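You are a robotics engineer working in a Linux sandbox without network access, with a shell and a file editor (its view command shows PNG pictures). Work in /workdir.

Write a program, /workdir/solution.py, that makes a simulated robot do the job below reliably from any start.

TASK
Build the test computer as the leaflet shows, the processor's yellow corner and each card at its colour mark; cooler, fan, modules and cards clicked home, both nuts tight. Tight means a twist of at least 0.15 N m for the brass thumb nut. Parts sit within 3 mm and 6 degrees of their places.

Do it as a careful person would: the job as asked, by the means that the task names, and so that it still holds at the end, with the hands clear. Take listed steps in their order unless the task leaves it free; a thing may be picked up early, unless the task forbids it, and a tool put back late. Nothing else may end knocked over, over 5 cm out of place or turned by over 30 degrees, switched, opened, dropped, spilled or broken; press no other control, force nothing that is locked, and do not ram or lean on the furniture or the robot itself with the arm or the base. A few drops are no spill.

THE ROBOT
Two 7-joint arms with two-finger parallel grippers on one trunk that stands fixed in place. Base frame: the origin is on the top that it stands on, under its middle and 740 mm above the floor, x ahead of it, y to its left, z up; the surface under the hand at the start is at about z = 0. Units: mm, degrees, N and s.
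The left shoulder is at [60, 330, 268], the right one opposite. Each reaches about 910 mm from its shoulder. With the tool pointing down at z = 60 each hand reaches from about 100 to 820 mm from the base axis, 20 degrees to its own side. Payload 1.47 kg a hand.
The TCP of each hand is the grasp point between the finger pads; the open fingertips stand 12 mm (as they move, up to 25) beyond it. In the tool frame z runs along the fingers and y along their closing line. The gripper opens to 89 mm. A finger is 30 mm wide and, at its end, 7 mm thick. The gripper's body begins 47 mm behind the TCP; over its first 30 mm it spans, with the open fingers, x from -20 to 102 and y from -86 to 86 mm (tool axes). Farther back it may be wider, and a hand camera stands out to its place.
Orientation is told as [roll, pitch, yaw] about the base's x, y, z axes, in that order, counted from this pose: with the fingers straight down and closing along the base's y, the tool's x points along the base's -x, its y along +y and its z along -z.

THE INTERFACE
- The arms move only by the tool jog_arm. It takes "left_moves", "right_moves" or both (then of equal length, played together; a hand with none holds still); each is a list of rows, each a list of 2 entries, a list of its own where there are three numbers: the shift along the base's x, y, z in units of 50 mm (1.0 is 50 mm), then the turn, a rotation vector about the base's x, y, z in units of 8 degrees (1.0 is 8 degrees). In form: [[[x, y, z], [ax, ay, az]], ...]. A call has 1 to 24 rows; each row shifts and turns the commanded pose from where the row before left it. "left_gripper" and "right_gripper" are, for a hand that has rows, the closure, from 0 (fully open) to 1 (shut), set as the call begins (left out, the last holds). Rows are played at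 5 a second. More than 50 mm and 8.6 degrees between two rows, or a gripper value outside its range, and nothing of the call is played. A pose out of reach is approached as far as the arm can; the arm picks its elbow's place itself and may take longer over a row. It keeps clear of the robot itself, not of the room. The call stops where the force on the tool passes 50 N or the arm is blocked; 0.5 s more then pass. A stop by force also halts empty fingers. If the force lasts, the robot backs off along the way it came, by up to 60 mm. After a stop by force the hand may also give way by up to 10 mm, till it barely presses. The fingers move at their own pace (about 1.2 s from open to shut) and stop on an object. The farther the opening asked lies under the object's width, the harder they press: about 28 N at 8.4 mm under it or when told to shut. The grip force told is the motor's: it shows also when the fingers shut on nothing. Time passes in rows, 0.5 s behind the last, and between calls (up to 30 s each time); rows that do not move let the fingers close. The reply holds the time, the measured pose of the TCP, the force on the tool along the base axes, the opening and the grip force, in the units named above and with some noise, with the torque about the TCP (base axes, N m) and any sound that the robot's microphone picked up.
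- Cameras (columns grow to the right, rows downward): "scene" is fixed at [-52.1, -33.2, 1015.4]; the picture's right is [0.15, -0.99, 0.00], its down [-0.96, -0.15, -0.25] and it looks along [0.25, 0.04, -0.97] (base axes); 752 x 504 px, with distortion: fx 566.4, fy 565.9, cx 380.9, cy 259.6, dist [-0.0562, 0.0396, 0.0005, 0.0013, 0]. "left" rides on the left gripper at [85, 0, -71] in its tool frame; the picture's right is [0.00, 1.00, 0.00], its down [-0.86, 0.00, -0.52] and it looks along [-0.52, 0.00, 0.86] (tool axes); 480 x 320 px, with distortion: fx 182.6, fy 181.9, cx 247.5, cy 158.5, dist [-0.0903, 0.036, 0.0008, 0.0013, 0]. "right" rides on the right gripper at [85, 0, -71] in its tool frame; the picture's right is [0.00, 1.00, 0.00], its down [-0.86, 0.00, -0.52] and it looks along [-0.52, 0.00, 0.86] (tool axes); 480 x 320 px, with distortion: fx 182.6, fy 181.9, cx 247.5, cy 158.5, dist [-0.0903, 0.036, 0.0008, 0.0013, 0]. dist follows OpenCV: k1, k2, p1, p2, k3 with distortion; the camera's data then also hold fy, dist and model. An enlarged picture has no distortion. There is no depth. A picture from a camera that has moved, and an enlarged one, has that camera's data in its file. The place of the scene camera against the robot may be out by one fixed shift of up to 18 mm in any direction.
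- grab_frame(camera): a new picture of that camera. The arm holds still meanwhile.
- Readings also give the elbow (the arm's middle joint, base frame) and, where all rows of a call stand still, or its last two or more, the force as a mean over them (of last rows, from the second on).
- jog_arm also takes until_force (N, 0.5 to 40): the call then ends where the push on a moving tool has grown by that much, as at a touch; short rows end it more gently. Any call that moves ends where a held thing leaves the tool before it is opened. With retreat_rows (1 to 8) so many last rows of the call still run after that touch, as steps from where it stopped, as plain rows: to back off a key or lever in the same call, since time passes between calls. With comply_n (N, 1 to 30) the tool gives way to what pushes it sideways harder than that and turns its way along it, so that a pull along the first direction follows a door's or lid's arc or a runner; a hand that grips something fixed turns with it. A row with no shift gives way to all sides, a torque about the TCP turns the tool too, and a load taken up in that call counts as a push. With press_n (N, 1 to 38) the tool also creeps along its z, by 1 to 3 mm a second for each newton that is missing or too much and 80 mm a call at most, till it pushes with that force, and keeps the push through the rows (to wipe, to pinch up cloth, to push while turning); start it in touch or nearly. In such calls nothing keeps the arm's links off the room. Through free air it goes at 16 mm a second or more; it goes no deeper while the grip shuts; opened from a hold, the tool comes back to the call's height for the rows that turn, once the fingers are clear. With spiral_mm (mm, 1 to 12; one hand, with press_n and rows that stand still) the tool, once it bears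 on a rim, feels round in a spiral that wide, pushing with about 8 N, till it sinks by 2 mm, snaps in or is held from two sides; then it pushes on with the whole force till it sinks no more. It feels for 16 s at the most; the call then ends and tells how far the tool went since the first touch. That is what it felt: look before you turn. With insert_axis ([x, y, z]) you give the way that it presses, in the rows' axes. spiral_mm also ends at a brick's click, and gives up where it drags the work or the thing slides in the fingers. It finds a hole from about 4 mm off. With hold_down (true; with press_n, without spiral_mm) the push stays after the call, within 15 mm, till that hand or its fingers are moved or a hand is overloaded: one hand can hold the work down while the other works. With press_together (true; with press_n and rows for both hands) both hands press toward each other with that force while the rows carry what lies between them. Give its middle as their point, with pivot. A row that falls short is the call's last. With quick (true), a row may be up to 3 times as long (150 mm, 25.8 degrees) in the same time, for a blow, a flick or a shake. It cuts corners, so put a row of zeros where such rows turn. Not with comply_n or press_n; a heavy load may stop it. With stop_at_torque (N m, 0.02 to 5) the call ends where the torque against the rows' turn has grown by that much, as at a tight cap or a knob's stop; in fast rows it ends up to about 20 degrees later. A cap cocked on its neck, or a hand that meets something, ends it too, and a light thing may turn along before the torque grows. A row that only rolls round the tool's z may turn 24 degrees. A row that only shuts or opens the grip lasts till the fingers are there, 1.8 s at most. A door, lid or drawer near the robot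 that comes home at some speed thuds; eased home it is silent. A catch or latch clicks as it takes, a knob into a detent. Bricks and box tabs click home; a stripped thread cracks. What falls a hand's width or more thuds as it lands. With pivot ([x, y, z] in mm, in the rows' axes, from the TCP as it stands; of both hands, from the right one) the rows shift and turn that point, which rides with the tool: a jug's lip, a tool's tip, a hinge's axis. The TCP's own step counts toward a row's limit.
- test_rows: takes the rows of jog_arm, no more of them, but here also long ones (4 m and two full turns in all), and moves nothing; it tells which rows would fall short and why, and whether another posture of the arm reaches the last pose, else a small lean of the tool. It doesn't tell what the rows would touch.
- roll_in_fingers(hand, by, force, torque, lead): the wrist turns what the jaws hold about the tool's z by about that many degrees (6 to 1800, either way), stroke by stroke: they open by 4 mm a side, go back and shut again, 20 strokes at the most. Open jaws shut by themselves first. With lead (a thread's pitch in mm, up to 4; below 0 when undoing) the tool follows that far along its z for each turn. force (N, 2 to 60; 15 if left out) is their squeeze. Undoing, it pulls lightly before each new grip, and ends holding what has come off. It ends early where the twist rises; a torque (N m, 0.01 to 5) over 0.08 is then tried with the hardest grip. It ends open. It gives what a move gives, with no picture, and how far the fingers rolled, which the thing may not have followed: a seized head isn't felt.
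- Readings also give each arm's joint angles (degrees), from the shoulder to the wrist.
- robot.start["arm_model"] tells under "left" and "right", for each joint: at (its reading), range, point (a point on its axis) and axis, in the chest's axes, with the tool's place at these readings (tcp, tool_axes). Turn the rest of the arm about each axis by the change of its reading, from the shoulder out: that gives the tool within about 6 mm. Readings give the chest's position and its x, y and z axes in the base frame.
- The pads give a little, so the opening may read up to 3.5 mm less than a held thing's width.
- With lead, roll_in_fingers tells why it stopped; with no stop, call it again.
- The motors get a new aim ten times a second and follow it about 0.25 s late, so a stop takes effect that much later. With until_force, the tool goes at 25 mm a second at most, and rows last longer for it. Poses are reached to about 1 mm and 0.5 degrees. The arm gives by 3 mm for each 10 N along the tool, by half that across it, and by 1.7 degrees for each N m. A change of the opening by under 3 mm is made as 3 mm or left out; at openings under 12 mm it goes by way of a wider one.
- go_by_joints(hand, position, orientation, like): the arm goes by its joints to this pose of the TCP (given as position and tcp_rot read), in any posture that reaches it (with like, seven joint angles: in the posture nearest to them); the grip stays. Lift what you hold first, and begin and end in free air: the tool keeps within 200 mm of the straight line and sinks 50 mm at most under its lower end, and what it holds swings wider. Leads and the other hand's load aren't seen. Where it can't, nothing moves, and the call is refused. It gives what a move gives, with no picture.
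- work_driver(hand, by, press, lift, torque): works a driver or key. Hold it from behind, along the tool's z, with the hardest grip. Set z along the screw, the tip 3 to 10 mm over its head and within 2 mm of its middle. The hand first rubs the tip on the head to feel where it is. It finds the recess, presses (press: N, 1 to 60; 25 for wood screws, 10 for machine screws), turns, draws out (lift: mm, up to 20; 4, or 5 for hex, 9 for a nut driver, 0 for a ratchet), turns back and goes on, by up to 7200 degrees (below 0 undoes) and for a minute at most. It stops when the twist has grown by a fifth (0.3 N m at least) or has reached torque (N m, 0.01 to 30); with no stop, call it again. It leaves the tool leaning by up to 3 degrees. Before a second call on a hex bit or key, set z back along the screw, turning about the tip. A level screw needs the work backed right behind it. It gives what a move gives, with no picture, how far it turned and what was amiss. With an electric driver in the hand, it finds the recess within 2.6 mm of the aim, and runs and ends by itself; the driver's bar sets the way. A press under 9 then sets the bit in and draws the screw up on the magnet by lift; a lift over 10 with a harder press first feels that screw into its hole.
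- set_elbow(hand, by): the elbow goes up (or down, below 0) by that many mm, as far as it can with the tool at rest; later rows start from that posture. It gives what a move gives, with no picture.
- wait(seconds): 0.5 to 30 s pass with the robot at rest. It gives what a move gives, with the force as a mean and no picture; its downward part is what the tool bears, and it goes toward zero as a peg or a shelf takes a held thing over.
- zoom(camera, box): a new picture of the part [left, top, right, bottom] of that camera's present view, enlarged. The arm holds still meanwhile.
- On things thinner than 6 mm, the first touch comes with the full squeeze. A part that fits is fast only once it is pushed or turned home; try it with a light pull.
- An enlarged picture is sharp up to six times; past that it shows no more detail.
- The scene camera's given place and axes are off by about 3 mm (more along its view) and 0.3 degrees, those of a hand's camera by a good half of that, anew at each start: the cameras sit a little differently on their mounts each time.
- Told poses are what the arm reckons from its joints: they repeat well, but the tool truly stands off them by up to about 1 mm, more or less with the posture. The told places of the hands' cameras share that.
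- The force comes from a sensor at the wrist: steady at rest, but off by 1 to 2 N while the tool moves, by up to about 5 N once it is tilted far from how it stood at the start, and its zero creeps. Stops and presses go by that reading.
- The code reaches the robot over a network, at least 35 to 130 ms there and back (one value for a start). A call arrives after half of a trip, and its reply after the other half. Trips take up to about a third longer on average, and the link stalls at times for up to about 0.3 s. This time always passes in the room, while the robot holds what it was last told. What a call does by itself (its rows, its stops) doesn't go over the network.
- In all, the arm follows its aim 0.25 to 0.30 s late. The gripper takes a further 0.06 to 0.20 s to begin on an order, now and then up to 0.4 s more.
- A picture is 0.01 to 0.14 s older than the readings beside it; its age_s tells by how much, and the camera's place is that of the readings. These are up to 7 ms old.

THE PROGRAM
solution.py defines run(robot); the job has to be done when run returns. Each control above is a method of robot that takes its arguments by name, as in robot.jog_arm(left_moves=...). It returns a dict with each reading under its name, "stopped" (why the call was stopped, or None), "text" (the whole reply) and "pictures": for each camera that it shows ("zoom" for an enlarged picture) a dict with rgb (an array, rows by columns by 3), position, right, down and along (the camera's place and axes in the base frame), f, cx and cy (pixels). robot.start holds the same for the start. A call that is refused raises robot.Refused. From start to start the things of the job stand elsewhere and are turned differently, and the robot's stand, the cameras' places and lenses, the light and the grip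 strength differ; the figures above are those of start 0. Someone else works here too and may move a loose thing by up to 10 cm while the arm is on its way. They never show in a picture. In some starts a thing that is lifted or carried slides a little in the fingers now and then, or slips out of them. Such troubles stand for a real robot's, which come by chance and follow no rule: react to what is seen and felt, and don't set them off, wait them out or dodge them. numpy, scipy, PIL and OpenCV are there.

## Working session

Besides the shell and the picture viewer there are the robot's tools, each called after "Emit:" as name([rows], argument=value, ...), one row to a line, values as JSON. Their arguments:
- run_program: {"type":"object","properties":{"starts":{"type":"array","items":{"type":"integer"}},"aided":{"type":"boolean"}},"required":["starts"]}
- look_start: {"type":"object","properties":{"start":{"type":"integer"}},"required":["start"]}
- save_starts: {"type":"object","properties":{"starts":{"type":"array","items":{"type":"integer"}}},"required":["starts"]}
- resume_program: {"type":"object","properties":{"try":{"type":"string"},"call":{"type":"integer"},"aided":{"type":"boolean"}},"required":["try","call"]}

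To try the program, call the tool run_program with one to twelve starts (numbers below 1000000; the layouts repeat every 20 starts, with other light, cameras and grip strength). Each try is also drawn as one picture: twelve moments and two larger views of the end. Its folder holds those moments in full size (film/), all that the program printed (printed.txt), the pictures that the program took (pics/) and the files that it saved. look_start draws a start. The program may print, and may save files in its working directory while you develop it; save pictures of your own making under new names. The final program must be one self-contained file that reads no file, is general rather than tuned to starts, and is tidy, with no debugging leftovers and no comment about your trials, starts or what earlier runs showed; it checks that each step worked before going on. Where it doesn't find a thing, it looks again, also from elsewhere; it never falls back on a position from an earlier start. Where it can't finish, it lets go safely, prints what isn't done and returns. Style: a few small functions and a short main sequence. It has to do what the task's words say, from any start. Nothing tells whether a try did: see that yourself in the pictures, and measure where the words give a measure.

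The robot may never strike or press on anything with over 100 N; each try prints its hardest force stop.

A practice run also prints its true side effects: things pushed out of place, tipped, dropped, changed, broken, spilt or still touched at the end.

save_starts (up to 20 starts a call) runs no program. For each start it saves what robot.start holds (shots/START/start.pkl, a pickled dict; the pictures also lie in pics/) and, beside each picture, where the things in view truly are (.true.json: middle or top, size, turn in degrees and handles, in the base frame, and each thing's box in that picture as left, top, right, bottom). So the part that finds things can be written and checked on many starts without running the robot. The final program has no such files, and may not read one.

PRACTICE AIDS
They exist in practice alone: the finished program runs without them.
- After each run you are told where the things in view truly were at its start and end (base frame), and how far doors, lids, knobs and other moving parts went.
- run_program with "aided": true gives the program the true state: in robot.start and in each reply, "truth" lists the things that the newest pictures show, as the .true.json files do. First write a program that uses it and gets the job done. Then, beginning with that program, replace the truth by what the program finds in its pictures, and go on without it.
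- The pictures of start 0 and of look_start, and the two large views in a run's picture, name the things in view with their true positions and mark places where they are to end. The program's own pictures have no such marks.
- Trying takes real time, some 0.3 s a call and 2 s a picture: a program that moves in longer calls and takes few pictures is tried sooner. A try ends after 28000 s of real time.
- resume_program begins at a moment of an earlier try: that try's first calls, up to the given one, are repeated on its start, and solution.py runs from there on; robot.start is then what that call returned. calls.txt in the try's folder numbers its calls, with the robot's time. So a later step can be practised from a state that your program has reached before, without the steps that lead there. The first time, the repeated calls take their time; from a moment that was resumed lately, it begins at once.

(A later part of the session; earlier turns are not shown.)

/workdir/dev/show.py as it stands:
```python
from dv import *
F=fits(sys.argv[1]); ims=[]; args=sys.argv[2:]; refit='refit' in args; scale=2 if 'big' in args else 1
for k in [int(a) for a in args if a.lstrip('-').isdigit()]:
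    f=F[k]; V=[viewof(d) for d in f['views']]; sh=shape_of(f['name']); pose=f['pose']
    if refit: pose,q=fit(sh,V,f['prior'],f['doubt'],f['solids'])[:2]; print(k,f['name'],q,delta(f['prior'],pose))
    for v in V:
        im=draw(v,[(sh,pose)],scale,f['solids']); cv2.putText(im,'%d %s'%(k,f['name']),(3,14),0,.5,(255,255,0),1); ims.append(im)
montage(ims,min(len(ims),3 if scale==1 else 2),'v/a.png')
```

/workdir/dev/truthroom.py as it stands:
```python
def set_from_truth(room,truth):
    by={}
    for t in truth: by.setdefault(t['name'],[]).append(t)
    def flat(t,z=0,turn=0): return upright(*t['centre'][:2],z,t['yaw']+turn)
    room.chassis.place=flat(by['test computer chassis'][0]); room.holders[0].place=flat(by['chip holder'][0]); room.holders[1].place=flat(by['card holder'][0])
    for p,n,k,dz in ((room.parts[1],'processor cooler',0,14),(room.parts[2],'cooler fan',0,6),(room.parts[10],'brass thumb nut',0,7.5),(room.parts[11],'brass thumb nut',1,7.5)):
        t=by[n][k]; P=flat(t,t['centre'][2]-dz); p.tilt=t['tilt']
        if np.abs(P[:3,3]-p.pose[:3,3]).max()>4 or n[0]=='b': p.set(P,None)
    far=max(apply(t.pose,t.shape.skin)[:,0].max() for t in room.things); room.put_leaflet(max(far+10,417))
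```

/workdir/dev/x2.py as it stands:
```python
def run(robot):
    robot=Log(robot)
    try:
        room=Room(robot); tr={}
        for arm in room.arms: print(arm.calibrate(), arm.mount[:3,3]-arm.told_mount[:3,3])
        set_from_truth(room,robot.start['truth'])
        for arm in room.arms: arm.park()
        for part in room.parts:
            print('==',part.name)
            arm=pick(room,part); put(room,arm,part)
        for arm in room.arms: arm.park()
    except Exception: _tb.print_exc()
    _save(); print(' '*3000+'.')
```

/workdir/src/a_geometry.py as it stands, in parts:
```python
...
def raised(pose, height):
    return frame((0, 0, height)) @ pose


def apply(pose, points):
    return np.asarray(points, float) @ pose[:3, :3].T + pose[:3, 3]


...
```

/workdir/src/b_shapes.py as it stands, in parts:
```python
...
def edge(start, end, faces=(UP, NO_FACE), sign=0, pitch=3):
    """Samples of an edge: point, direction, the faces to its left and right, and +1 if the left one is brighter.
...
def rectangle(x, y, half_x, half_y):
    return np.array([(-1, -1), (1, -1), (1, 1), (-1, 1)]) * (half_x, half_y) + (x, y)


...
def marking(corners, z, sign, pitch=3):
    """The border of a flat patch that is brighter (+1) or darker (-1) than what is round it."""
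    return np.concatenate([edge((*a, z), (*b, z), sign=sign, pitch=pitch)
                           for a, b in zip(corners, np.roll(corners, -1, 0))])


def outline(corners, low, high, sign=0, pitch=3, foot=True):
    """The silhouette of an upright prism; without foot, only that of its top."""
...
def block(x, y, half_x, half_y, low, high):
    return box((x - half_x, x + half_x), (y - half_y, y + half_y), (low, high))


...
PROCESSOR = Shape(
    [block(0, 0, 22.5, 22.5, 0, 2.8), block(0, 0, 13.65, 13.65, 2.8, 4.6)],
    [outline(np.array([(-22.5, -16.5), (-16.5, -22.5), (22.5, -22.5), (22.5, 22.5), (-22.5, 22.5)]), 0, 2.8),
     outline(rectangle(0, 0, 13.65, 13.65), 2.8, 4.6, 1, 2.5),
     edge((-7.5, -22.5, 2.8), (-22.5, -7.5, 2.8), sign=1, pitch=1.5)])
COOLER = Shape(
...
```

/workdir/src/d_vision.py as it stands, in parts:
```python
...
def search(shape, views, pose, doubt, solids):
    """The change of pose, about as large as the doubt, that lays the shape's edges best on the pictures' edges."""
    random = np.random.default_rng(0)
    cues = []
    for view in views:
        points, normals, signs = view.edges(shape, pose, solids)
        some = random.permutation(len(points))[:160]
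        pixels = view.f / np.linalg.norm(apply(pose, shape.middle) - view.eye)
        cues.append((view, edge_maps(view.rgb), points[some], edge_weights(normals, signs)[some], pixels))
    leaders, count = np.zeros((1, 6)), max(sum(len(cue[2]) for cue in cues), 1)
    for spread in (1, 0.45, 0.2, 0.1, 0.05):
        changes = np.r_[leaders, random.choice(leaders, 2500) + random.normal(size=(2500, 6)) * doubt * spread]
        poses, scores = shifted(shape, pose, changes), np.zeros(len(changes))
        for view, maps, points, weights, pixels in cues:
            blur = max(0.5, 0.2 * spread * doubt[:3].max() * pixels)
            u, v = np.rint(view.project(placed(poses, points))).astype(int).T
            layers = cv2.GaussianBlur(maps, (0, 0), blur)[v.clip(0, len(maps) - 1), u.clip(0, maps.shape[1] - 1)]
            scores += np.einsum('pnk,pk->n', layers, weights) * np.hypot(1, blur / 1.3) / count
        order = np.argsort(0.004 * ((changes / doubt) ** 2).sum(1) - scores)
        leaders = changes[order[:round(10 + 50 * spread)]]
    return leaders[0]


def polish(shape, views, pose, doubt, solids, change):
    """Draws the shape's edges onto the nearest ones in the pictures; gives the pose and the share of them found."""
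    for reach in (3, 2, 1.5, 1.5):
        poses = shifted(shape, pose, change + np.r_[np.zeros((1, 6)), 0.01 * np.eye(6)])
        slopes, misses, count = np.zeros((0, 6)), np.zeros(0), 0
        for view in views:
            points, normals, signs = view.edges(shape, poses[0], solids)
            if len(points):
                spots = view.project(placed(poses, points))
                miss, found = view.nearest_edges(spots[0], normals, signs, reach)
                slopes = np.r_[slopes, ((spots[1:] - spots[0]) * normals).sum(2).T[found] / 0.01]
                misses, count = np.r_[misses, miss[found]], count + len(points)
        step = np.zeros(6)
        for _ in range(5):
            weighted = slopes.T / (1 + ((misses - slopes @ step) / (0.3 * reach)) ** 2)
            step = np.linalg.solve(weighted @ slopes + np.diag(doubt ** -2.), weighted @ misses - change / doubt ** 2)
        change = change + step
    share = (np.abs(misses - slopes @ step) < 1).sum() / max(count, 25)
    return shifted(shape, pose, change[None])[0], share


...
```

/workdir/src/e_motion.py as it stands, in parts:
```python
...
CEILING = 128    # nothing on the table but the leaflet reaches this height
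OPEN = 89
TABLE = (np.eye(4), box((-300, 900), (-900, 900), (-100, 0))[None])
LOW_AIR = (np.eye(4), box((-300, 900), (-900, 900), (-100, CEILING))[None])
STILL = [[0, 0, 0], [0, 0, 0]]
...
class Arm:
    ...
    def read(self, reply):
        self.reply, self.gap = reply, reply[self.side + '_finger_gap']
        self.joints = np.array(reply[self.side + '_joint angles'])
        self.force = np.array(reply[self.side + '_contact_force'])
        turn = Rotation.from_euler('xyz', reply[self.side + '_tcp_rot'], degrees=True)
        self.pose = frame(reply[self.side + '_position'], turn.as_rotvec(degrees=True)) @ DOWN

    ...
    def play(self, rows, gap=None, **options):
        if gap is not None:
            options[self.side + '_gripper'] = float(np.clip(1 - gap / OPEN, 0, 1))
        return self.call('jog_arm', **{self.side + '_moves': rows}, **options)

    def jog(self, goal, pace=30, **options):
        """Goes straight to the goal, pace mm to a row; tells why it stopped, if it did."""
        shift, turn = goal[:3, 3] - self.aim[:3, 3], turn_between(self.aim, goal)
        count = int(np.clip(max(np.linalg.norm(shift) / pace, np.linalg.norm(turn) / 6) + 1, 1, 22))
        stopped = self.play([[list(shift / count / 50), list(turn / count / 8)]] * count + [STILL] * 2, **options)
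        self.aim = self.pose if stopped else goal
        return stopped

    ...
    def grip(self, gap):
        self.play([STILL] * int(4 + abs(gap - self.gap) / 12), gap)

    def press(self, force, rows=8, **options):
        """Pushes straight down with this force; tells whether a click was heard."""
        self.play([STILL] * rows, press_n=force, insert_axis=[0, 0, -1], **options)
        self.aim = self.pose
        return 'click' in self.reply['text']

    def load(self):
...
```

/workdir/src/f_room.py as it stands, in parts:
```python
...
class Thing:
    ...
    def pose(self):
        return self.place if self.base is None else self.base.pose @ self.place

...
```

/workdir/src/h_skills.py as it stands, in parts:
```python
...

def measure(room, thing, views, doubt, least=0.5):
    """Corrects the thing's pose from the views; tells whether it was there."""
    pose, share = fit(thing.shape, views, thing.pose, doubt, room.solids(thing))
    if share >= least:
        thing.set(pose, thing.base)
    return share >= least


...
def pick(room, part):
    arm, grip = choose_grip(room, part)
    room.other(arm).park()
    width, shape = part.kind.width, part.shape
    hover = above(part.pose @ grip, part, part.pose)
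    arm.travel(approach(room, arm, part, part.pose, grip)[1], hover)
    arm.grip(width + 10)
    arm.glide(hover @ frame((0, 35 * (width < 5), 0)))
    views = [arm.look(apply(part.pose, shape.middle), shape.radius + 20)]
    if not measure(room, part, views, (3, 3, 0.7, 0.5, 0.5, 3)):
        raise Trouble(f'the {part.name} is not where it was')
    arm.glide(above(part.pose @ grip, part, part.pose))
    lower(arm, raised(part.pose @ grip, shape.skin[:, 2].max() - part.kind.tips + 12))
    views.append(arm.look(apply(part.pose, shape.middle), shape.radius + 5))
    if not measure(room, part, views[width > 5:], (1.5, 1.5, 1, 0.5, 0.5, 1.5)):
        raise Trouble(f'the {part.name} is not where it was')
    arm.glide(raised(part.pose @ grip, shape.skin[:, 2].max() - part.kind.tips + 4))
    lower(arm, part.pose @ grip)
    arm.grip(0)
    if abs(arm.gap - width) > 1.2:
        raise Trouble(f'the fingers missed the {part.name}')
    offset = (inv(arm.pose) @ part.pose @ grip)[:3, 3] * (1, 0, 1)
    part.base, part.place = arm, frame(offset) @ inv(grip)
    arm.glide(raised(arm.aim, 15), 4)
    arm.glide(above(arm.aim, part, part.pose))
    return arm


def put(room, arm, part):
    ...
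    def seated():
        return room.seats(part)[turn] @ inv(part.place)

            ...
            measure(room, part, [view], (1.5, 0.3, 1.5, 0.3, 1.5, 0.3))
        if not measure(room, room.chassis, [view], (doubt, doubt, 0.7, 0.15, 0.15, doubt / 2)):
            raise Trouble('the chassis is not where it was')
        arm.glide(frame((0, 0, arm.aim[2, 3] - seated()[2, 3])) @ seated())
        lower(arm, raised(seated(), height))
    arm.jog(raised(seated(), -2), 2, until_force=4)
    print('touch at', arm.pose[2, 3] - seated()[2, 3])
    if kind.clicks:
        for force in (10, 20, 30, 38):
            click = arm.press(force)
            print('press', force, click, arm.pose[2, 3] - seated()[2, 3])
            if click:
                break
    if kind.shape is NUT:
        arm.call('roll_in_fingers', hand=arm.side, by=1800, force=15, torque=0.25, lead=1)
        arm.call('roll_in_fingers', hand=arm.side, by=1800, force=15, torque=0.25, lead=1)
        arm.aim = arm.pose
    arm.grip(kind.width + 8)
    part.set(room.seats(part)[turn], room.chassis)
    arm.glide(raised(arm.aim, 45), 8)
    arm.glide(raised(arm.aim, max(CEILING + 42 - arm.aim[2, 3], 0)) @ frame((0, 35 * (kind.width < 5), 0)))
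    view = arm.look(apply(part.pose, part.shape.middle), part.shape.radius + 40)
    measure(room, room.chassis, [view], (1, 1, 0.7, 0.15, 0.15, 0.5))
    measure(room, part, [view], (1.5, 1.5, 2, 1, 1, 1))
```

View /workdir/v/a.png

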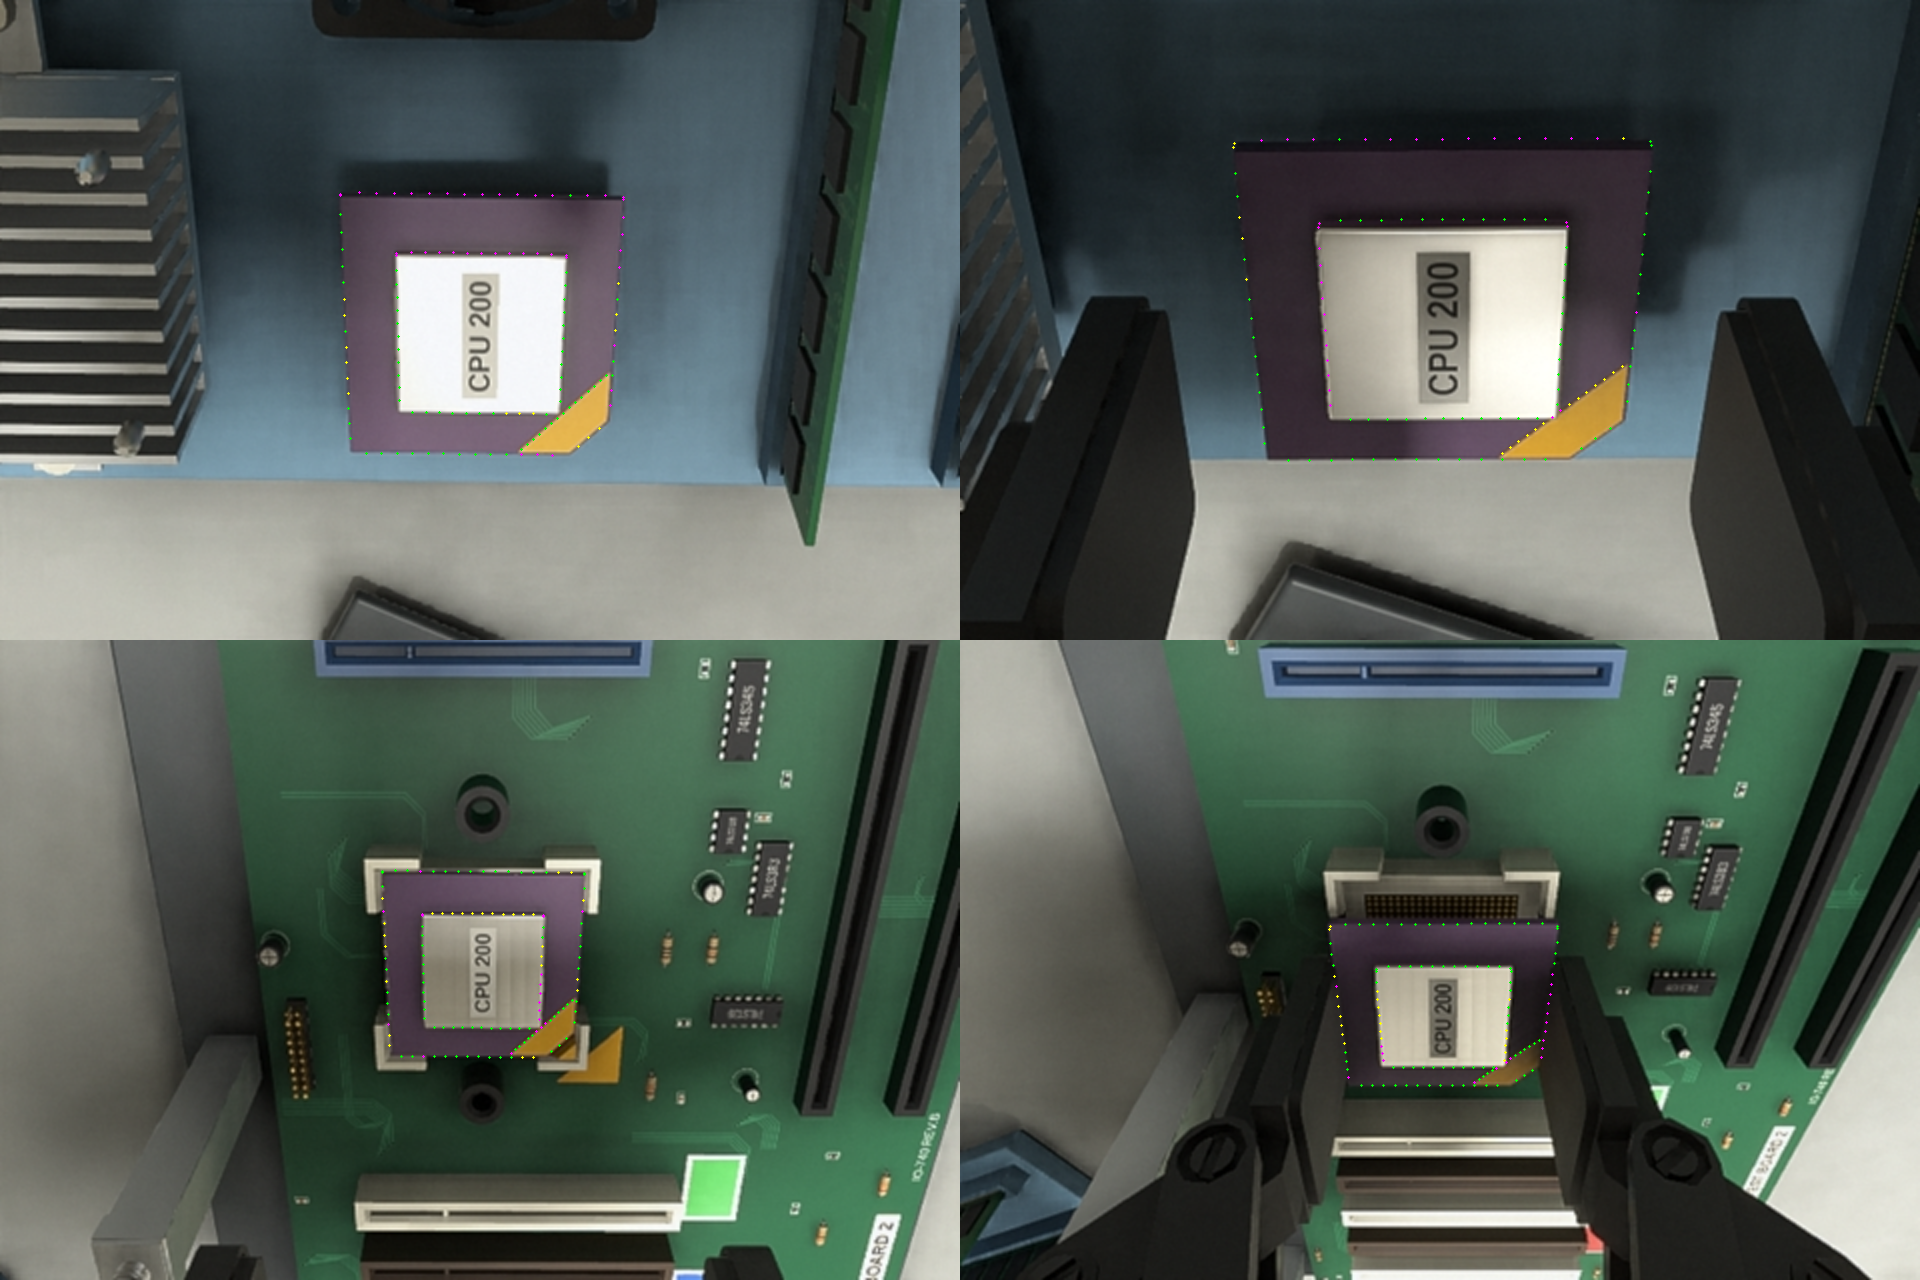

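```bash
cd /workdir && python3 - <<'E'
import re
def sub(f,a,b):
    s=open(f).read(); assert a in s,(f,a); open(f,'w').write(s.replace(a,b))
sub('src/b_shapes.py',"""    [block(0, 0, 22.5, 22.5, 0, 2.8), block(0, 0, 13.65, 13.65, 2.8, 4.6)],
    [outline(np.array([(-22.5, -16.5), (-16.5, -22.5), (22.5, -22.5), (22.5, 22.5), (-22.5, 22.5)]), 0, 2.8),
     outline(rectangle(0, 0, 13.65, 13.65), 2.8, 4.6, 1, 2.5),
     edge((-7.5, -22.5, 2.8), (-22.5, -7.5, 2.8), sign=1, pitch=1.5)])""",
"""    [block(0, 0, 22.5, 22.5, 0, 2.6), block(0, 0, 13.7, 13.7, 2.6, 4.6)],
    [outline(np.array([(-22.5, -15.6), (-15.6, -22.5), (22.5, -22.5), (22.5, 22.5), (-22.5, 22.5)]), 0, 2.6, 0, 3, False),
     marking(rectangle(0, 0, 13.7, 13.7), 4.6, 1, 2.5), edge((-6.4, -22.5, 2.6), (-22.5, -6.4, 2.6), sign=1, pitch=1.5)])""")
sub('src/d_vision.py',"weighted = slopes.T / (1 + ((misses - slopes @ step) / (0.3 * reach)) ** 2)","weighted = slopes.T / (1 + ((misses - slopes @ step) / (0.3 * reach)) ** 2) / (1 + count / 40)")
sub('src/d_vision.py',"0.004 * (","0.008 * (")
sub('src/e_motion.py','''    def press(self, force, rows=8, **options):
        """Pushes straight down with this force; tells whether a click was heard."""
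        self.play([STILL] * rows, press_n=force, insert_axis=[0, 0, -1], **options)
        self.aim = self.pose
        return 'click' in self.reply['text']
''','''    def press(self, depth, force):
        """Pushes straight down by so much at most, with this force at most; tells whether a click was heard."""
        self.jog(raised(self.aim, -depth - GIVE * force), 1, until_force=force)
        return any(sound in self.reply['text'] for sound in ('snap', 'click'))
''')
sub('src/e_motion.py',"OPEN = 89\n","OPEN = 89\nGIVE = 0.33      # mm that the arm gives for each newton\n")
s=open('src/h_skills.py').read()
s=s.replace("(3, 3, 0.7, 0.5, 0.5, 3)","(3, 3, 0.3, 0.3, 0.3, 3)").replace("(1.5, 1.5, 1, 0.5, 0.5, 1.5)","(1.5, 1.5, 0.3, 0.3, 0.3, 1.5)")
s=s.replace("least=0.5","least=0.3")
s=s.replace("""        for force in (10, 20, 30, 38):
            click = arm.press(force)
            print('press', force, click, arm.pose[2, 3] - seated()[2, 3])
""","""        for force in (8, 12, 16, 20, 24, 28, 32, 36):
            click = arm.press(max(arm.aim[2, 3] - seated()[2, 3] + 1, 1), force)
            print('press', force, click, arm.pose[2, 3] - seated()[2, 3])
""")
s=s.replace("""    arm.grip(kind.width + 8)
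""","""    if arm.pose[2, 3] > arm.aim[2, 3] + 1:
        arm.jog(arm.pose)
    arm.grip(kind.width + 8)
""")
open('src/h_skills.py','w').write(s)
s=open('dev/x2.py').read()
s=s.replace("arm=pick(room,part); put(room,arm,part)","arm=pick(room,part); put(room,arm,part); print('  truth',[(t['centre'],t['yaw'],t['tilt'],t['foot_top_z']) for t in robot.truth if np.linalg.norm(np.array(t['centre'])-apply(part.pose,part.shape.middle))<15])")
open('dev/x2.py','w').write(s)
E
python3 dev/build.py dev/log.py dev/truthroom.py dev/x2.py
```

```text
898 lines
```

Emit:
run_program(starts=[14], aided=true)

```text
start 14: the program ran to its end; ended at 257 s after 145 calls; force stops 0; side effects: pc memory is still touched; picture: runs/014_start14/film.png
truly, at the start (base frame, mm): test computer chassis middle [330.0, 65.0, 59.0], turned -81.0 degrees; processor middle [275.0, -145.0, 22.0], turned -90.0 degrees; clamp bar middle [342.0, 291.0, 23.0], turned 9.0 degrees; processor cooler middle [347.0, -160.0, 35.0], turned -90.0 degrees; cooler fan middle [275.0, -217.0, 20.0], turned -90.0 degrees; regulator module middle [343.0, -270.0, 33.0], turned -90.0 degrees; memory module middle [220.0, -170.0, 28.0], turned -90.0 degrees; memory module middle [188.0, -170.0, 28.0], turned -90.0 degrees; video card middle [322.0, 426.0, 52.0], turned -81.0 degrees; sound card middle [329.0, 382.0, 52.0], turned -81.0 degrees; modem card middle [336.0, 337.0, 52.0], turned -81.0 degrees; brass thumb nut middle [318.0, -309.0, 9.0], turned -171.0 degrees; brass thumb nut middle [213.0, -290.0, 18.0], turned -18.0 degrees; chip holder middle [285.0, -205.0, 14.0], turned -90.0 degrees; computer leaflet middle [580.0, 70.0, 133.0], turned -90.0 degrees; card holder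 middle [335.0, 360.0, 14.0], turned -81.0 degrees
truly, at the end (base frame, mm): test computer chassis middle [330.0, 65.0, 59.0], turned -81.0 degrees; processor middle [363.0, 14.0, 26.0], turned -81.0 degrees; clamp bar middle [342.0, 291.0, 23.0], turned 9.0 degrees; processor cooler middle [363.0, 13.0, 42.0], turned -81.0 degrees; cooler fan middle [363.0, 13.0, 65.0], turned -81.0 degrees; regulator module middle [372.0, -48.0, 41.0], turned -81.0 degrees; memory module middle [219.0, -167.0, 28.0], turned -90.0 degrees; memory module middle [188.0, -167.0, 27.0], turned -89.0 degrees; video card middle [322.0, 426.0, 52.0], turned -81.0 degrees; sound card middle [329.0, 382.0, 52.0], turned -81.0 degrees; modem card middle [336.0, 337.0, 52.0], turned -81.0 degrees; brass thumb nut middle [318.0, -307.0, 9.0], turned -171.0 degrees; brass thumb nut middle [214.0, -287.0, 18.0], turned -17.0 degrees; chip holder middle [285.0, -201.0, 14.0], turned -89.0 degrees; computer leaflet middle [580.0, 70.0, 133.0], turned -90.0 degrees
                                                                                                                                                                                                                                                                                                                                                                                                                                                                                                                                                                                                                                                                                                                                                                                                                                                                                                                                                                                                                                                                                                                                                                                                                                                                                                                                                                                             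                                                                                                                                                                                                                                                                                                                                                                                                                                                                                                                                                                                                                                                                                                                                                                                                                                                                                                                                                                                                                                                                                                                                                                                                     .
```

```bash
cd /workdir && cat > dev/pr.sh <<'E'
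#!/bin/bash
# pr.sh RUN [from-pattern]
sed -e 's/stopped in row \([0-9]*\) ([a-z]* hand): the force on the tool changed by as much as was asked; the commanded pose now lies on the row.s line, as far along as the tool got/TOUCH\1/' -e 's/, /,/g' -e "s/'//g" runs/$1/printed.txt | grep -v '^ *\.$' | sed -n "/${2:-.}/,\$p" | cut -c1-${3:-230}
E
chmod +x dev/pr.sh; dev/pr.sh 014_start14 | grep -v "go_\|jog [rl]  p" 
```

```text
True [ 1.25 -0.5  -0.68]
True [-1.19 -0.2   2.37]
== processor
  #12 15s jog r {gripper: 0.38} p[274.7,-144.9,166.4] r[0.1,-0.2,-90.0] F[0.1,0.2,0.1] g54.8/0 q 
  measure#0 processor True share 0.97 [-0.04 -0.16 -0.05 -0.03  0.    0.08] 0.2s
  #16 23s jog r {force: 8} p[275.0,-144.7,60.5] r[0.1,-0.2,-90.0] F[0.0,0.0,0.0] g54.8/0 q 
  measure#1 processor True share 0.90 [-0.21  0.12  0.03  0.   -0.09 -0.07] 0.1s
  #19 26s jog r {force: 8} p[274.8,-144.7,43.3] r[0.1,-0.2,-90.0] F[0.2,0.0,-0.1] g54.8/0 q 
  #20 28s jog r {gripper: 1.0} p[274.7,-144.7,43.4] r[0.1,-0.2,-90.0] F[0.1,0.0,0.2] g44.9/27 q 
  measure#2 processor True share 0.75 [-0.25 -0.02 -0.67 -0.02 -0.18  0.01] 0.1s
  measure#3 chassis True share 0.81 [-0.01 -0.41 -0.11  0.    0.   -0.48] 0.2s
  #27 42s jog r {force: 8} p[362.8,12.8,65.0] r[-0.1,0.2,-81.7] F[0.0,-0.1,-0.3] g44.9/28 q 
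  measure#4 processor True share 0.86 [ 0.15  0.01 -0.04 -0.02 -0.35  0.01] 0.2s
  measure#5 chassis True share 0.88 [ 0.06 -0.03 -0.04  0.01  0.03  0.  ] 0.2s
  #30 45s jog r {force: 8} p[362.8,12.9,53.7] r[-0.1,0.7,-81.7] F[0.2,0.0,-0.3] g44.9/28 q 
  #31 46s jog r {force: 4} p[363.1,13.2,50.9] r[0.0,0.7,-81.7] F[0.0,-0.2,0.3] g44.9/28 q TOUCH4
touch at 2.956856167202183
  #32 48s jog r {gripper: 0.4} p[363.0,13.2,50.9] r[0.0,0.7,-81.7] F[0.2,0.0,-0.1] g52.8/0 q 
  measure#6 chassis True share 0.84 [ 0.08  0.31 -0.28  0.01  0.03  0.05] 0.2s
  measure#7 processor True share 0.92 [-0.36 -0.06  0.05 -0.09 -0.18 -0.08] 0.1s
  truth [([363.0,14.0,26.0],-81.0,0,[24.0,28.0])]
== cooler
  #38 57s jog r {gripper: 0.3} p[347.1,-160.4,184.7] r[0.1,0.1,-90.0] F[0.2,0.0,-0.3] g61.9/0 q 
  measure#8 cooler True share 0.71 [-0.23 -0.08 -0.    0.01 -0.01 -0.05] 0.2s
  #42 64s jog r {force: 8} p[346.4,-159.9,92.6] r[0.1,0.1,-90.0] F[0.3,0.0,-0.2] g61.9/0 q 
  measure#9 cooler True share 0.84 [ 0.03 -0.17  0.06 -0.   -0.03 -0.  ] 0.3s
  #45 68s jog r {force: 8} p[346.5,-159.7,53.5] r[0.1,0.1,-90.0] F[0.1,0.0,-0.1] g61.9/0 q 
  #46 71s jog r {gripper: 1.0} p[346.7,-159.6,53.7] r[0.2,0.1,-90.0] F[0.0,0.0,0.3] g52.0/27 q 
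  measure#10 cooler True share 0.68 [-0.56 -0.13 -0.19 -0.02  0.13  0.07] 0.2s
  measure#11 chassis True share 0.70 [ 0.08 -0.    0.06  0.   -0.01 -0.07] 0.2s
  #53 84s jog r {force: 8} p[363.3,12.9,83.7] r[0.2,0.1,-81.4] F[-0.1,0.1,-0.9] g52.0/27 q 
  measure#12 cooler True share 0.65 [ 0.02 -0.01  0.16 -0.02 -0.17  0.03] 0.3s
  measure#13 chassis True share 0.95 [-0.07 -0.12  0.22  0.01  0.   -0.03] 0.2s
  #56 87s jog r {force: 8} p[363.1,12.9,73.0] r[0.2,0.1,-81.4] F[0.2,0.0,-1.0] g52.0/27 q 
  #57 89s jog r {force: 4} p[363.2,13.4,62.4] r[0.2,0.1,-81.4] F[-0.2,0.2,0.0] g52.0/27 q TOUCH8
touch at 1.3271615157827341
  #58 91s jog r {force: 8} p[363.2,13.3,62.4] r[0.2,0.1,-81.4] F[-0.2,-0.3,0.5] g52.0/28 q TOUCH6
press 8 False 1.3271615157827341
  #59 93s jog r {force: 12} p[363.3,13.5,62.3] r[0.2,0.1,-81.4] F[-0.4,-0.4,0.9] g52.0/27 q TOUCH7
press 12 False 1.2271615157827327
  #60 95s jog r {force: 16} p[363.3,13.6,62.4] r[0.2,0.1,-81.4] F[-0.3,-0.3,0.3] g52.0/27 q TOUCH10
press 16 False 1.3271615157827341
  #61 98s jog r {force: 20} p[363.3,13.6,62.3] r[0.2,0.1,-81.4] F[-0.6,-0.6,1.0] g52.0/27 q TOUCH10
press 20 False 1.2271615157827327
  #62 101s jog r {force: 24} p[363.2,13.7,62.3] r[0.1,0.1,-81.4] F[-0.5,-0.7,1.3] g52.0/27 q TOUCH13
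press 24 False 1.2271615157827327
  #63 104s jog r {force: 28} p[363.2,14.1,59.8] r[0.0,0.1,-81.4] F[-8.2,-8.9,22.8] g52.0/28 q heard: snap
press 28 True -1.2728384842172673
  #65 108s jog r {gripper: 0.33} p[363.1,14.0,59.8] r[0.0,0.1,-81.4] F[0.1,-0.1,0.0] g60.4/0 q 
  measure#14 chassis True share 0.82 [ 0.26  0.12 -0.25  0.01  0.01  0.1 ] 0.2s
  measure#15 cooler True share 0.66 [ 0.04 -0.06  0.29  0.06 -0.27 -0.07] 0.2s
  truth [([363.0,13.0,42.0],-81.0,0,[19.0,65.0])]
== fan
  #70 116s jog r {gripper: 0.33} p[279.0,-217.0,169.9] r[0.1,-9.8,-180.0] F[0.3,0.0,0.0] g60.4/0 q 
  measure#16 fan True share 0.85 [ 0.23  0.33  0.05 -0.04 -0.   -0.  ] 0.2s
  #74 124s jog r {force: 8} p[278.7,-217.4,62.2] r[0.1,-9.8,-180.0] F[0.2,0.0,0.0] g60.4/0 q 
  measure#17 fan True share 0.71 [-0.9  -0.34  0.08 -0.05 -0.01 -0.07] 0.2s
  #77 127s jog r {force: 8} p[278.9,-215.8,41.4] r[0.1,-9.8,-180.0] F[0.2,0.0,0.0] g60.4/0 q 
  #78 130s jog r {gripper: 1.0} p[279.0,-215.9,41.4] r[0.2,-10.3,-180.0] F[0.1,-0.1,0.0] g49.9/27 q 
  measure#18 fan True share 0.82 [-0.26  0.02 -1.26 -0.03 -0.04  0.01] 0.1s
  measure#19 chassis True share 0.89 [-0.41  0.54 -0.07 -0.01 -0.02 -0.1 ] 0.2s
  #85 143s jog r {force: 8} p[367.4,13.8,107.7] r[0.1,-9.8,-171.5] F[0.3,-0.1,-0.4] g49.9/27 q 
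  measure#20 fan True share 0.81 [ 0.04 -0.02  0.06 -0.07  0.04  0.  ] 0.1s
  measure#21 chassis True share 0.91 [ 0.05 -0.35 -0.07 -0.03  0.    0.04] 0.2s
  #88 146s jog r {force: 8} p[367.4,14.2,96.5] r[0.1,-9.8,-171.5] F[0.3,0.0,-0.6] g49.9/27 q 
  #89 147s jog r {force: 4} p[367.2,13.9,91.5] r[0.1,-9.8,-171.4] F[-0.1,-0.3,-0.1] g49.9/27 q TOUCH5
touch at 5.029406054266957
  #90 150s jog r {force: 8} p[367.1,14.0,87.3] r[0.1,-9.9,-171.4] F[-0.1,-0.4,0.8] g49.9/27 q TOUCH10
press 8 False 0.8294060542669541
  #91 152s jog r {force: 12} p[367.3,14.2,87.2] r[0.2,-10.1,-171.3] F[0.0,-0.7,0.8] g49.9/27 q TOUCH7
press 12 False 0.7294060542669598
  #92 154s jog r {force: 16} p[367.3,14.2,87.2] r[0.2,-10.1,-171.2] F[-0.2,-0.7,1.0] g49.9/27 q TOUCH9
press 16 False 0.7294060542669598
  #93 157s jog r {force: 20} p[367.4,14.3,86.9] r[0.3,-10.3,-171.2] F[-5.9,-6.7,18.0] g49.9/27 q 
press 20 False 0.42940605426696266
  #94 160s jog r {force: 24} p[368.3,14.3,81.2] r[0.4,-9.6,-171.4] F[-7.5,-9.4,25.2] g51.6/28 q heard: snap
press 24 True -5.27059394573304
  #96 162s jog r {gripper: 0.35} p[368.3,14.2,81.2] r[0.3,-9.6,-171.4] F[0.0,-0.3,-0.2] g58.3/0 q 
  measure#22 chassis True share 0.81 [-0.    0.09 -0.   -0.03 -0.01 -0.03] 0.2s
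  measure#23 fan True share 0.73 [-0.17  0.23  0.49 -0.2  -0.01  0.12] 0.2s
  truth [([363.0,13.0,65.0],-81.0,0,[59.0,71.0])]
== regulator
  #102 173s jog r {gripper: 0.87} p[342.7,-273.5,195.2] r[4.2,0.0,-0.2] F[0.1,-0.1,-0.3] g11.2/0 q 
  measure#24 regulator True share 0.59 [-0.75 -1.25  0.    0.   -0.01  0.01] 0.1s
  #106 181s jog r {force: 8} p[341.2,-272.7,91.1] r[4.2,0.1,-0.2] F[0.1,-0.4,-0.1] g11.2/0 q 
  measure#25 regulator True share 0.67 [ 0.25  0.21 -0.06  0.   -0.05 -0.03] 0.2s
  #109 184s jog r {force: 8} p[341.6,-272.7,65.5] r[4.2,0.1,-0.2] F[0.0,-0.3,-0.1] g11.2/0 q 
  #110 186s jog r {gripper: 1.0} p[341.6,-273.6,65.6] r[3.4,0.0,0.0] F[0.3,-4.6,-0.1] g1.9/24 q 
  measure#26 chassis True share 0.92 [ 0.28 -0.51  0.04  0.    0.    0.05] 0.3s
  #118 205s jog r {force: 8} p[372.3,-52.5,90.7] r[0.0,-0.1,8.6] F[-0.1,-0.3,-0.3] g1.6/24 q 
  measure#27 chassis True share 0.86 [0.   0.16 0.15 0.   0.   0.  ] 0.1s
  #121 208s jog r {force: 8} p[372.7,-52.3,80.0] r[0.0,-0.1,8.6] F[0.0,-0.4,-0.5] g1.6/24 q 
  #122 209s jog r {force: 4} p[373.2,-51.8,76.0] r[0.0,-0.1,8.5] F[0.0,-0.1,-0.1] g1.6/24 q TOUCH5
touch at 4.902883150295338
  #123 211s jog r {force: 8} p[373.2,-51.8,76.1] r[0.0,-0.1,8.5] F[-0.2,-0.4,0.7] g1.6/24 q TOUCH5
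press 8 False 5.002883150295332
  #124 213s jog r {force: 12} p[373.1,-51.7,76.1] r[0.0,-0.1,8.5] F[-0.3,-0.6,1.0] g1.6/24 q TOUCH7
press 12 False 5.002883150295332
  #125 215s jog r {force: 16} p[373.1,-51.6,76.2] r[-0.1,-0.1,8.5] F[-0.3,-0.9,1.6] g1.6/23 q TOUCH9
press 16 False 5.102883150295341
  #126 218s jog r {force: 20} p[373.0,-51.8,76.3] r[0.0,-0.1,8.6] F[-0.4,0.0,2.0] g1.6/24 q TOUCH11
press 20 False 5.202883150295335
  #127 221s jog r {force: 24} p[372.9,-51.8,76.1] r[0.0,-0.1,8.5] F[-0.1,0.0,2.2] g1.6/24 q TOUCH13
press 24 False 5.002883150295332
  #128 224s jog r {force: 28} p[372.5,-51.7,75.8] r[-0.2,-0.1,8.5] F[-0.2,-0.7,2.7] g1.6/23 q TOUCH14
press 28 False 4.702883150295335
  #129 228s jog r {force: 32} p[371.4,-51.9,72.4] r[-0.2,0.0,8.5] F[-1.3,-0.7,-0.7] g1.6/24 q TOUCH17
press 32 False 1.3028831502953437
  #130 232s jog r {force: 36} p[370.7,-50.7,71.8] r[-0.5,-0.2,8.6] F[-16.1,-7.8,27.9] g1.9/24 q 
press 36 False 0.7028831502953352
  #132 235s jog r {gripper: 0.89} p[371.6,-51.2,73.1] r[-0.3,0.0,8.5] F[-0.1,-0.2,-0.1] g10.0/0 q 
  measure#28 chassis True share 0.66 [ 0.07 -0.25  0.09 -0.   -0.01  0.01] 0.1s
  measure#29 regulator True share 0.88 [-0.5  -0.62  0.21  0.28  0.14 -0.08] 0.1s
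  truth [([372.0,-48.0,41.0],-81.0,4,[17.0,64.0])]
== memory module 1
  #137 243s jog r {gripper: 0.87} p[220.0,-161.7,189.8] r[2.1,-20.0,-90.6] F[-0.3,-0.2,-0.1] g10.0/0 q 
  measure#30 memory module 1 True share 0.69 [-3.32  0.07 -0.01 -0.01 -0.    0.71] 0.2s
  #141 252s jog r {force: 8} p[219.9,-158.7,82.2] r[2.0,-20.0,-90.1] F[-0.3,-0.2,0.0] g10.0/0 q 
  measure#31 memory module 1 True share 0.78 [-0.47  0.19  0.01 -0.02  0.01 -0.11] 0.3s
  #144 255s jog r {force: 8} p[219.7,-157.8,59.0] r[2.0,-20.0,-90.1] F[-0.2,-0.3,0.0] g10.0/0 q 
  #145 257s jog r {gripper: 1.0} p[218.9,-157.8,58.9] r[1.8,-20.0,-89.7] F[-3.4,0.0,0.8] g3.6/26 q 
Traceback (most recent call last):
  File "solution.py",line 895,in run
    arm=pick(room,part); put(room,arm,part); print(  truth,[(t[centre],t[yaw],t[tilt],t[foot_top_z]) for t in robot.truth if np.linalg.norm(np.array(t[centre])-apply(part.pose,part.shape.middle))<15])
  File "solution.py",line 793,in pick
    raise Trouble(fthe fingers missed the {part.name})
<run_path>.Trouble: the fingers missed the memory module 1
```

```bash
cd /workdir && python3 dev/show.py 014_start14 17 20 25 27 29 31 && ls v/a.png
```

```text
v/a.png
```

View /workdir/v/a.png

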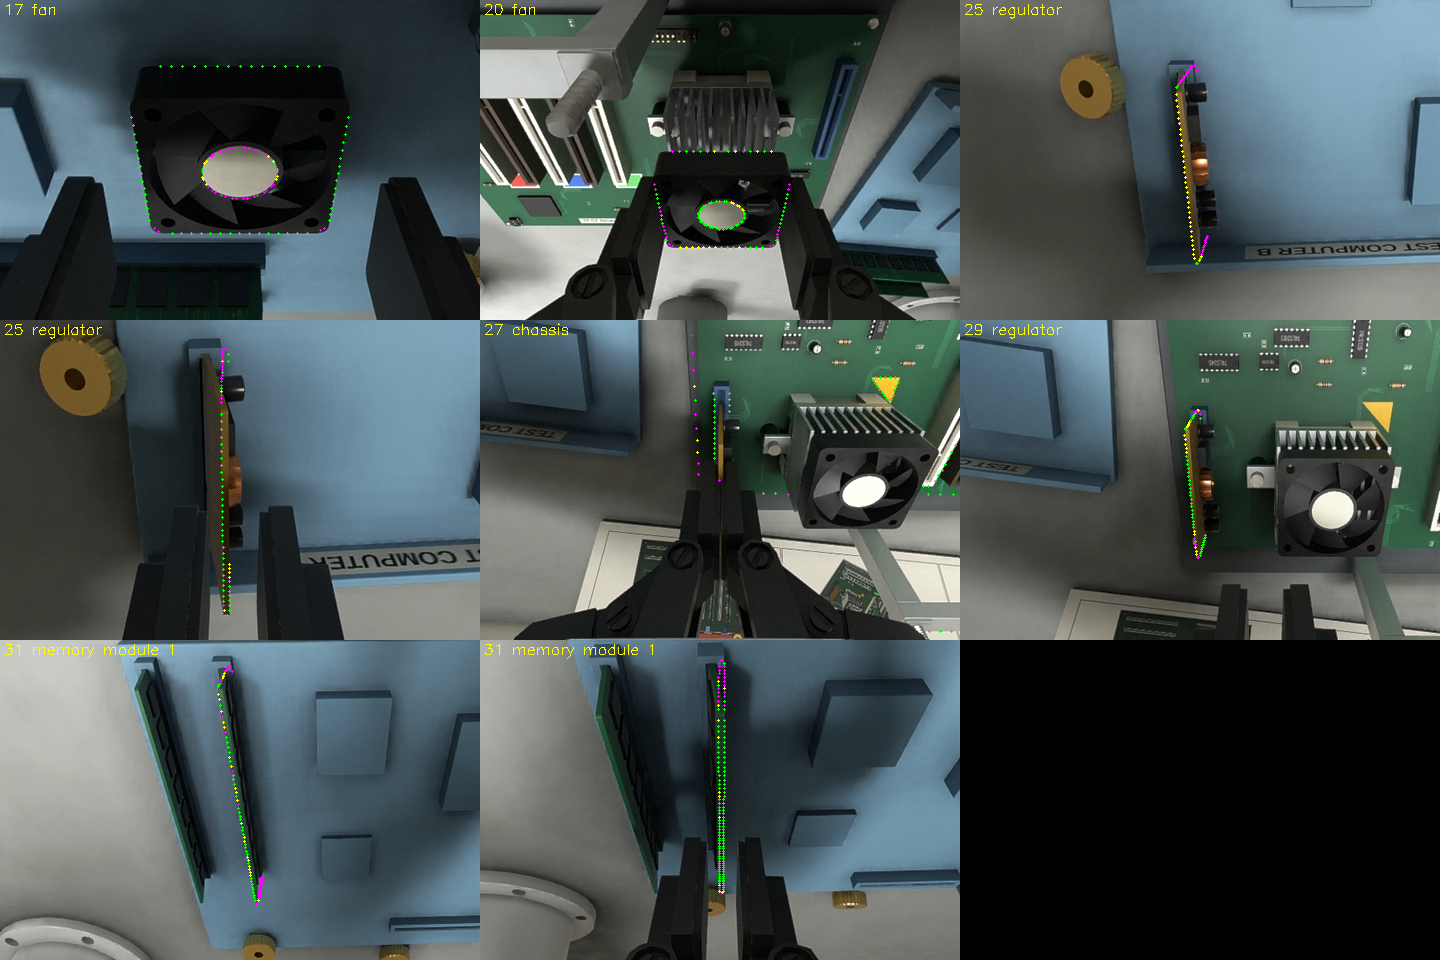

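```bash
cd /workdir && cat > solution.py <<'E'
import numpy as np
np.set_printoptions(precision=2,suppress=True,linewidth=170)
def run(robot):
    print(list(robot.start.keys()))
    S=[[0,0,0],[0,0,0]]; c=np.zeros(3); p0=np.array(robot.start['right_position'])
    def mv(d,n=1,**k):
        nonlocal c
        d=np.array(d,float); c=c+d
        r=robot.jog_arm(right_moves=[[list(d/50/n),[0,0,0]]]*n+[S]*4,**k)
        print(c,k,np.array(r['right_position'])-p0,r['right_tcp_rot'],'F',r['right_contact_force'],'T',r['right_wrist_torque'],r['stopped'],[l for l in r['text'].split('\n') if l and not l.startswith(('clock','left','right','chest','head'))])
    u=np.array([.66,.75,0]); t=np.array([-.75,.66,0]); z=np.array([0,0,1.])
    mv(0*z); mv(-3*z,3); mv(-3*z,3)
    for k in range(4): mv(-u)
    mv(t); mv(-2*t); mv(t); mv(4*u+6*z,6)
    mv(-6*z,6,comply_n=1)
    mv(0*z); mv(6*z,6)
    mv(0*z,8,press_n=16,comply_n=1)
    mv(0*z)
    mv(0.5*z)
    print(robot.start['right_joint angles'])
E
```

```text
(no output)
```

Emit:
resume_program(try="014_start14", call=57)

```text
start 14: the program ran to its end; ended at 121 s after 17 calls; force stops 0; side effects: pc sink is still touched; picture: runs/015_start14/film.png
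truly, at the start (base frame, mm): test computer chassis middle [330.0, 65.0, 59.0], turned -81.0 degrees; processor middle [275.0, -145.0, 22.0], turned -90.0 degrees; clamp bar middle [342.0, 291.0, 23.0], turned 9.0 degrees; processor cooler middle [347.0, -160.0, 35.0], turned -90.0 degrees; cooler fan middle [275.0, -217.0, 20.0], turned -90.0 degrees; regulator module middle [343.0, -270.0, 33.0], turned -90.0 degrees; memory module middle [220.0, -170.0, 28.0], turned -90.0 degrees; memory module middle [188.0, -170.0, 28.0], turned -90.0 degrees; video card middle [322.0, 426.0, 52.0], turned -81.0 degrees; sound card middle [329.0, 382.0, 52.0], turned -81.0 degrees; modem card middle [336.0, 337.0, 52.0], turned -81.0 degrees; brass thumb nut middle [318.0, -309.0, 9.0], turned -171.0 degrees; brass thumb nut middle [213.0, -290.0, 18.0], turned -18.0 degrees; chip holder middle [285.0, -205.0, 14.0], turned -90.0 degrees; computer leaflet middle [580.0, 70.0, 133.0], turned -90.0 degrees; card holder middle [335.0, 360.0, 14.0], turned -81.0 degrees
truly, at the end (base frame, mm): test computer chassis middle [330.0, 65.0, 59.0], turned -81.0 degrees; processor middle [363.0, 14.0, 26.0], turned -81.0 degrees; clamp bar middle [342.0, 291.0, 23.0], turned 9.0 degrees; processor cooler middle [363.0, 13.0, 43.0], turned -82.0 degrees; cooler fan middle [275.0, -217.0, 20.0], turned -90.0 degrees; regulator module middle [343.0, -270.0, 33.0], turned -90.0 degrees; memory module middle [220.0, -170.0, 28.0], turned -90.0 degrees; memory module middle [188.0, -170.0, 28.0], turned -90.0 degrees; video card middle [322.0, 426.0, 52.0], turned -81.0 degrees; sound card middle [329.0, 382.0, 52.0], turned -81.0 degrees; modem card middle [336.0, 337.0, 52.0],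 turned -81.0 degrees; brass thumb nut middle [318.0, -309.0, 9.0], turned -171.0 degrees; brass thumb nut middle [213.0, -290.0, 18.0], turned -18.0 degrees; computer leaflet middle [580.0, 70.0, 133.0], turned -90.0 degrees; chip holder middle [285.0, -205.0, 14.0], turned -90.0 degrees; card holder middle [335.0, 360.0, 14.0], turned -81.0 degrees
['stopped', 'text', 'clock', 'left_position', 'left_tcp_rot', 'left_contact_force', 'left_wrist_torque', 'left_finger_gap', 'left_grasp_force', 'left_joint angles', 'left_elbow', 'right_position', 'right_tcp_rot', 'right_contact_force', 'right_wrist_torque', 'right_finger_gap', 'right_grasp_force', 'right_joint angles', 'right_elbow', "right joints allow a turn about the tool's z of", 'chest position', 'chest axes', 'stopped in row 8 (right hand)', 'pictures', 'arm_model']
[0. 0. 0.] {} [0. 0. 0.] [0.2, 0.1, -81.4] F [0.0, 0.4, 0.0] T [-0.01, 0.02, 0.0] None []
[ 0.  0. -3.] {} [ 0.1  0.1 -0.1] [0.2, 0.1, -81.4] F [-1.9, -0.2, 5.8] T [-0.06, 0.08, -0.06] None []
[ 0.  0. -6.] {} [ 0.2  0.2 -0.2] [0.1, 0.1, -81.5] F [-4.1, -2.9, 12.6] T [-0.12, 0.15, -0.03] None []
[-0.66 -0.75 -6.  ] {} [ 0.1  0.2 -0.2] [0.2, 0.1, -81.5] F [-2.4, -2.6, 12.0] T [-0.14, 0.14, 0.0] None []
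[-1.32 -1.5  -6.  ] {} [ 0.1  0.1 -0.2] [0.3, 0.2, -81.5] F [-0.2, -0.4, 10.2] T [-0.13, 0.13, 0.01] None []
[-1.98 -2.25 -6.  ] {} [ 0.  -0.2 -0.2] [0.4, 0.3, -81.5] F [0.0, 1.2, 9.7] T [-0.12, 0.12, 0.0] None []
[-2.64 -3.   -6.  ] {} [-0.3 -0.4 -0.2] [0.4, 0.3, -81.5] F [1.6, 1.8, 8.8] T [-0.12, 0.11, 0.01] None []
[-3.39 -2.34 -6.  ] {} [-0.3 -0.3 -0.2] [0.4, 0.3, -81.5] F [1.5, 1.8, 8.8] T [-0.12, 0.1, 0.01] None []
[-1.89 -3.66 -6.  ] {} [-0.3 -0.4 -0.2] [0.4, 0.4, -81.5] F [0.7, 3.6, 8.3] T [-0.07, 0.12, -0.04] None []
[-2.64 -3.   -6.  ] {} [-0.4 -0.4 -0.1] [0.5, 0.3, -81.5] F [1.9, 2.1, 8.5] T [-0.1, 0.08, 0.01] None []
[0. 0. 0.] {} [-0.3 -0.2 -0.1] [0.2, 0.1, -81.5] F [0.4, 0.7, -0.1] T [0.01, 0.02, 0.0] None []
[ 0.  0. -6.] {'comply_n': 1} [-0.2 -0.1  0. ] [0.0, 0.0, -81.5] F [1.8, 2.0, 0.7] T [0.12, -0.07, -0.01] None []
[ 0.  0. -6.] {} [-0.2 -0.1  0. ] [0.0, 0.0, -81.5] F [1.7, 2.1, 0.8] T [0.12, -0.07, -0.01] None []
[0. 0. 0.] {} [-0.2 -0.5  4.3] [0.2, 0.2, -81.5] F [3.5, 3.7, -3.5] T [0.15, -0.11, 0.0] None []
[0. 0. 0.] {'press_n': 16, 'comply_n': 1} [ 0.4  0.5 -0.3] [-0.3, -0.3, -81.6] F [0.3, -0.5, 14.8] T [0.1, -0.06, 0.0] None []
[0. 0. 0.] {} [ 0.4  0.5 -0.3] [-0.3, -0.3, -81.6] F [0.2, -0.5, 14.8] T [0.11, -0.07, 0.0] None []
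[0.  0.  0.5] {} [ 0.   0.1 -0.2] [-0.2, -0.2, -81.6] F [-0.1, -0.9, 14.7] T [0.11, -0.08, 0.01] None []
[39.1, 13.4, 9.4, 131.0, -3.7, 35.7, -47.3]
```

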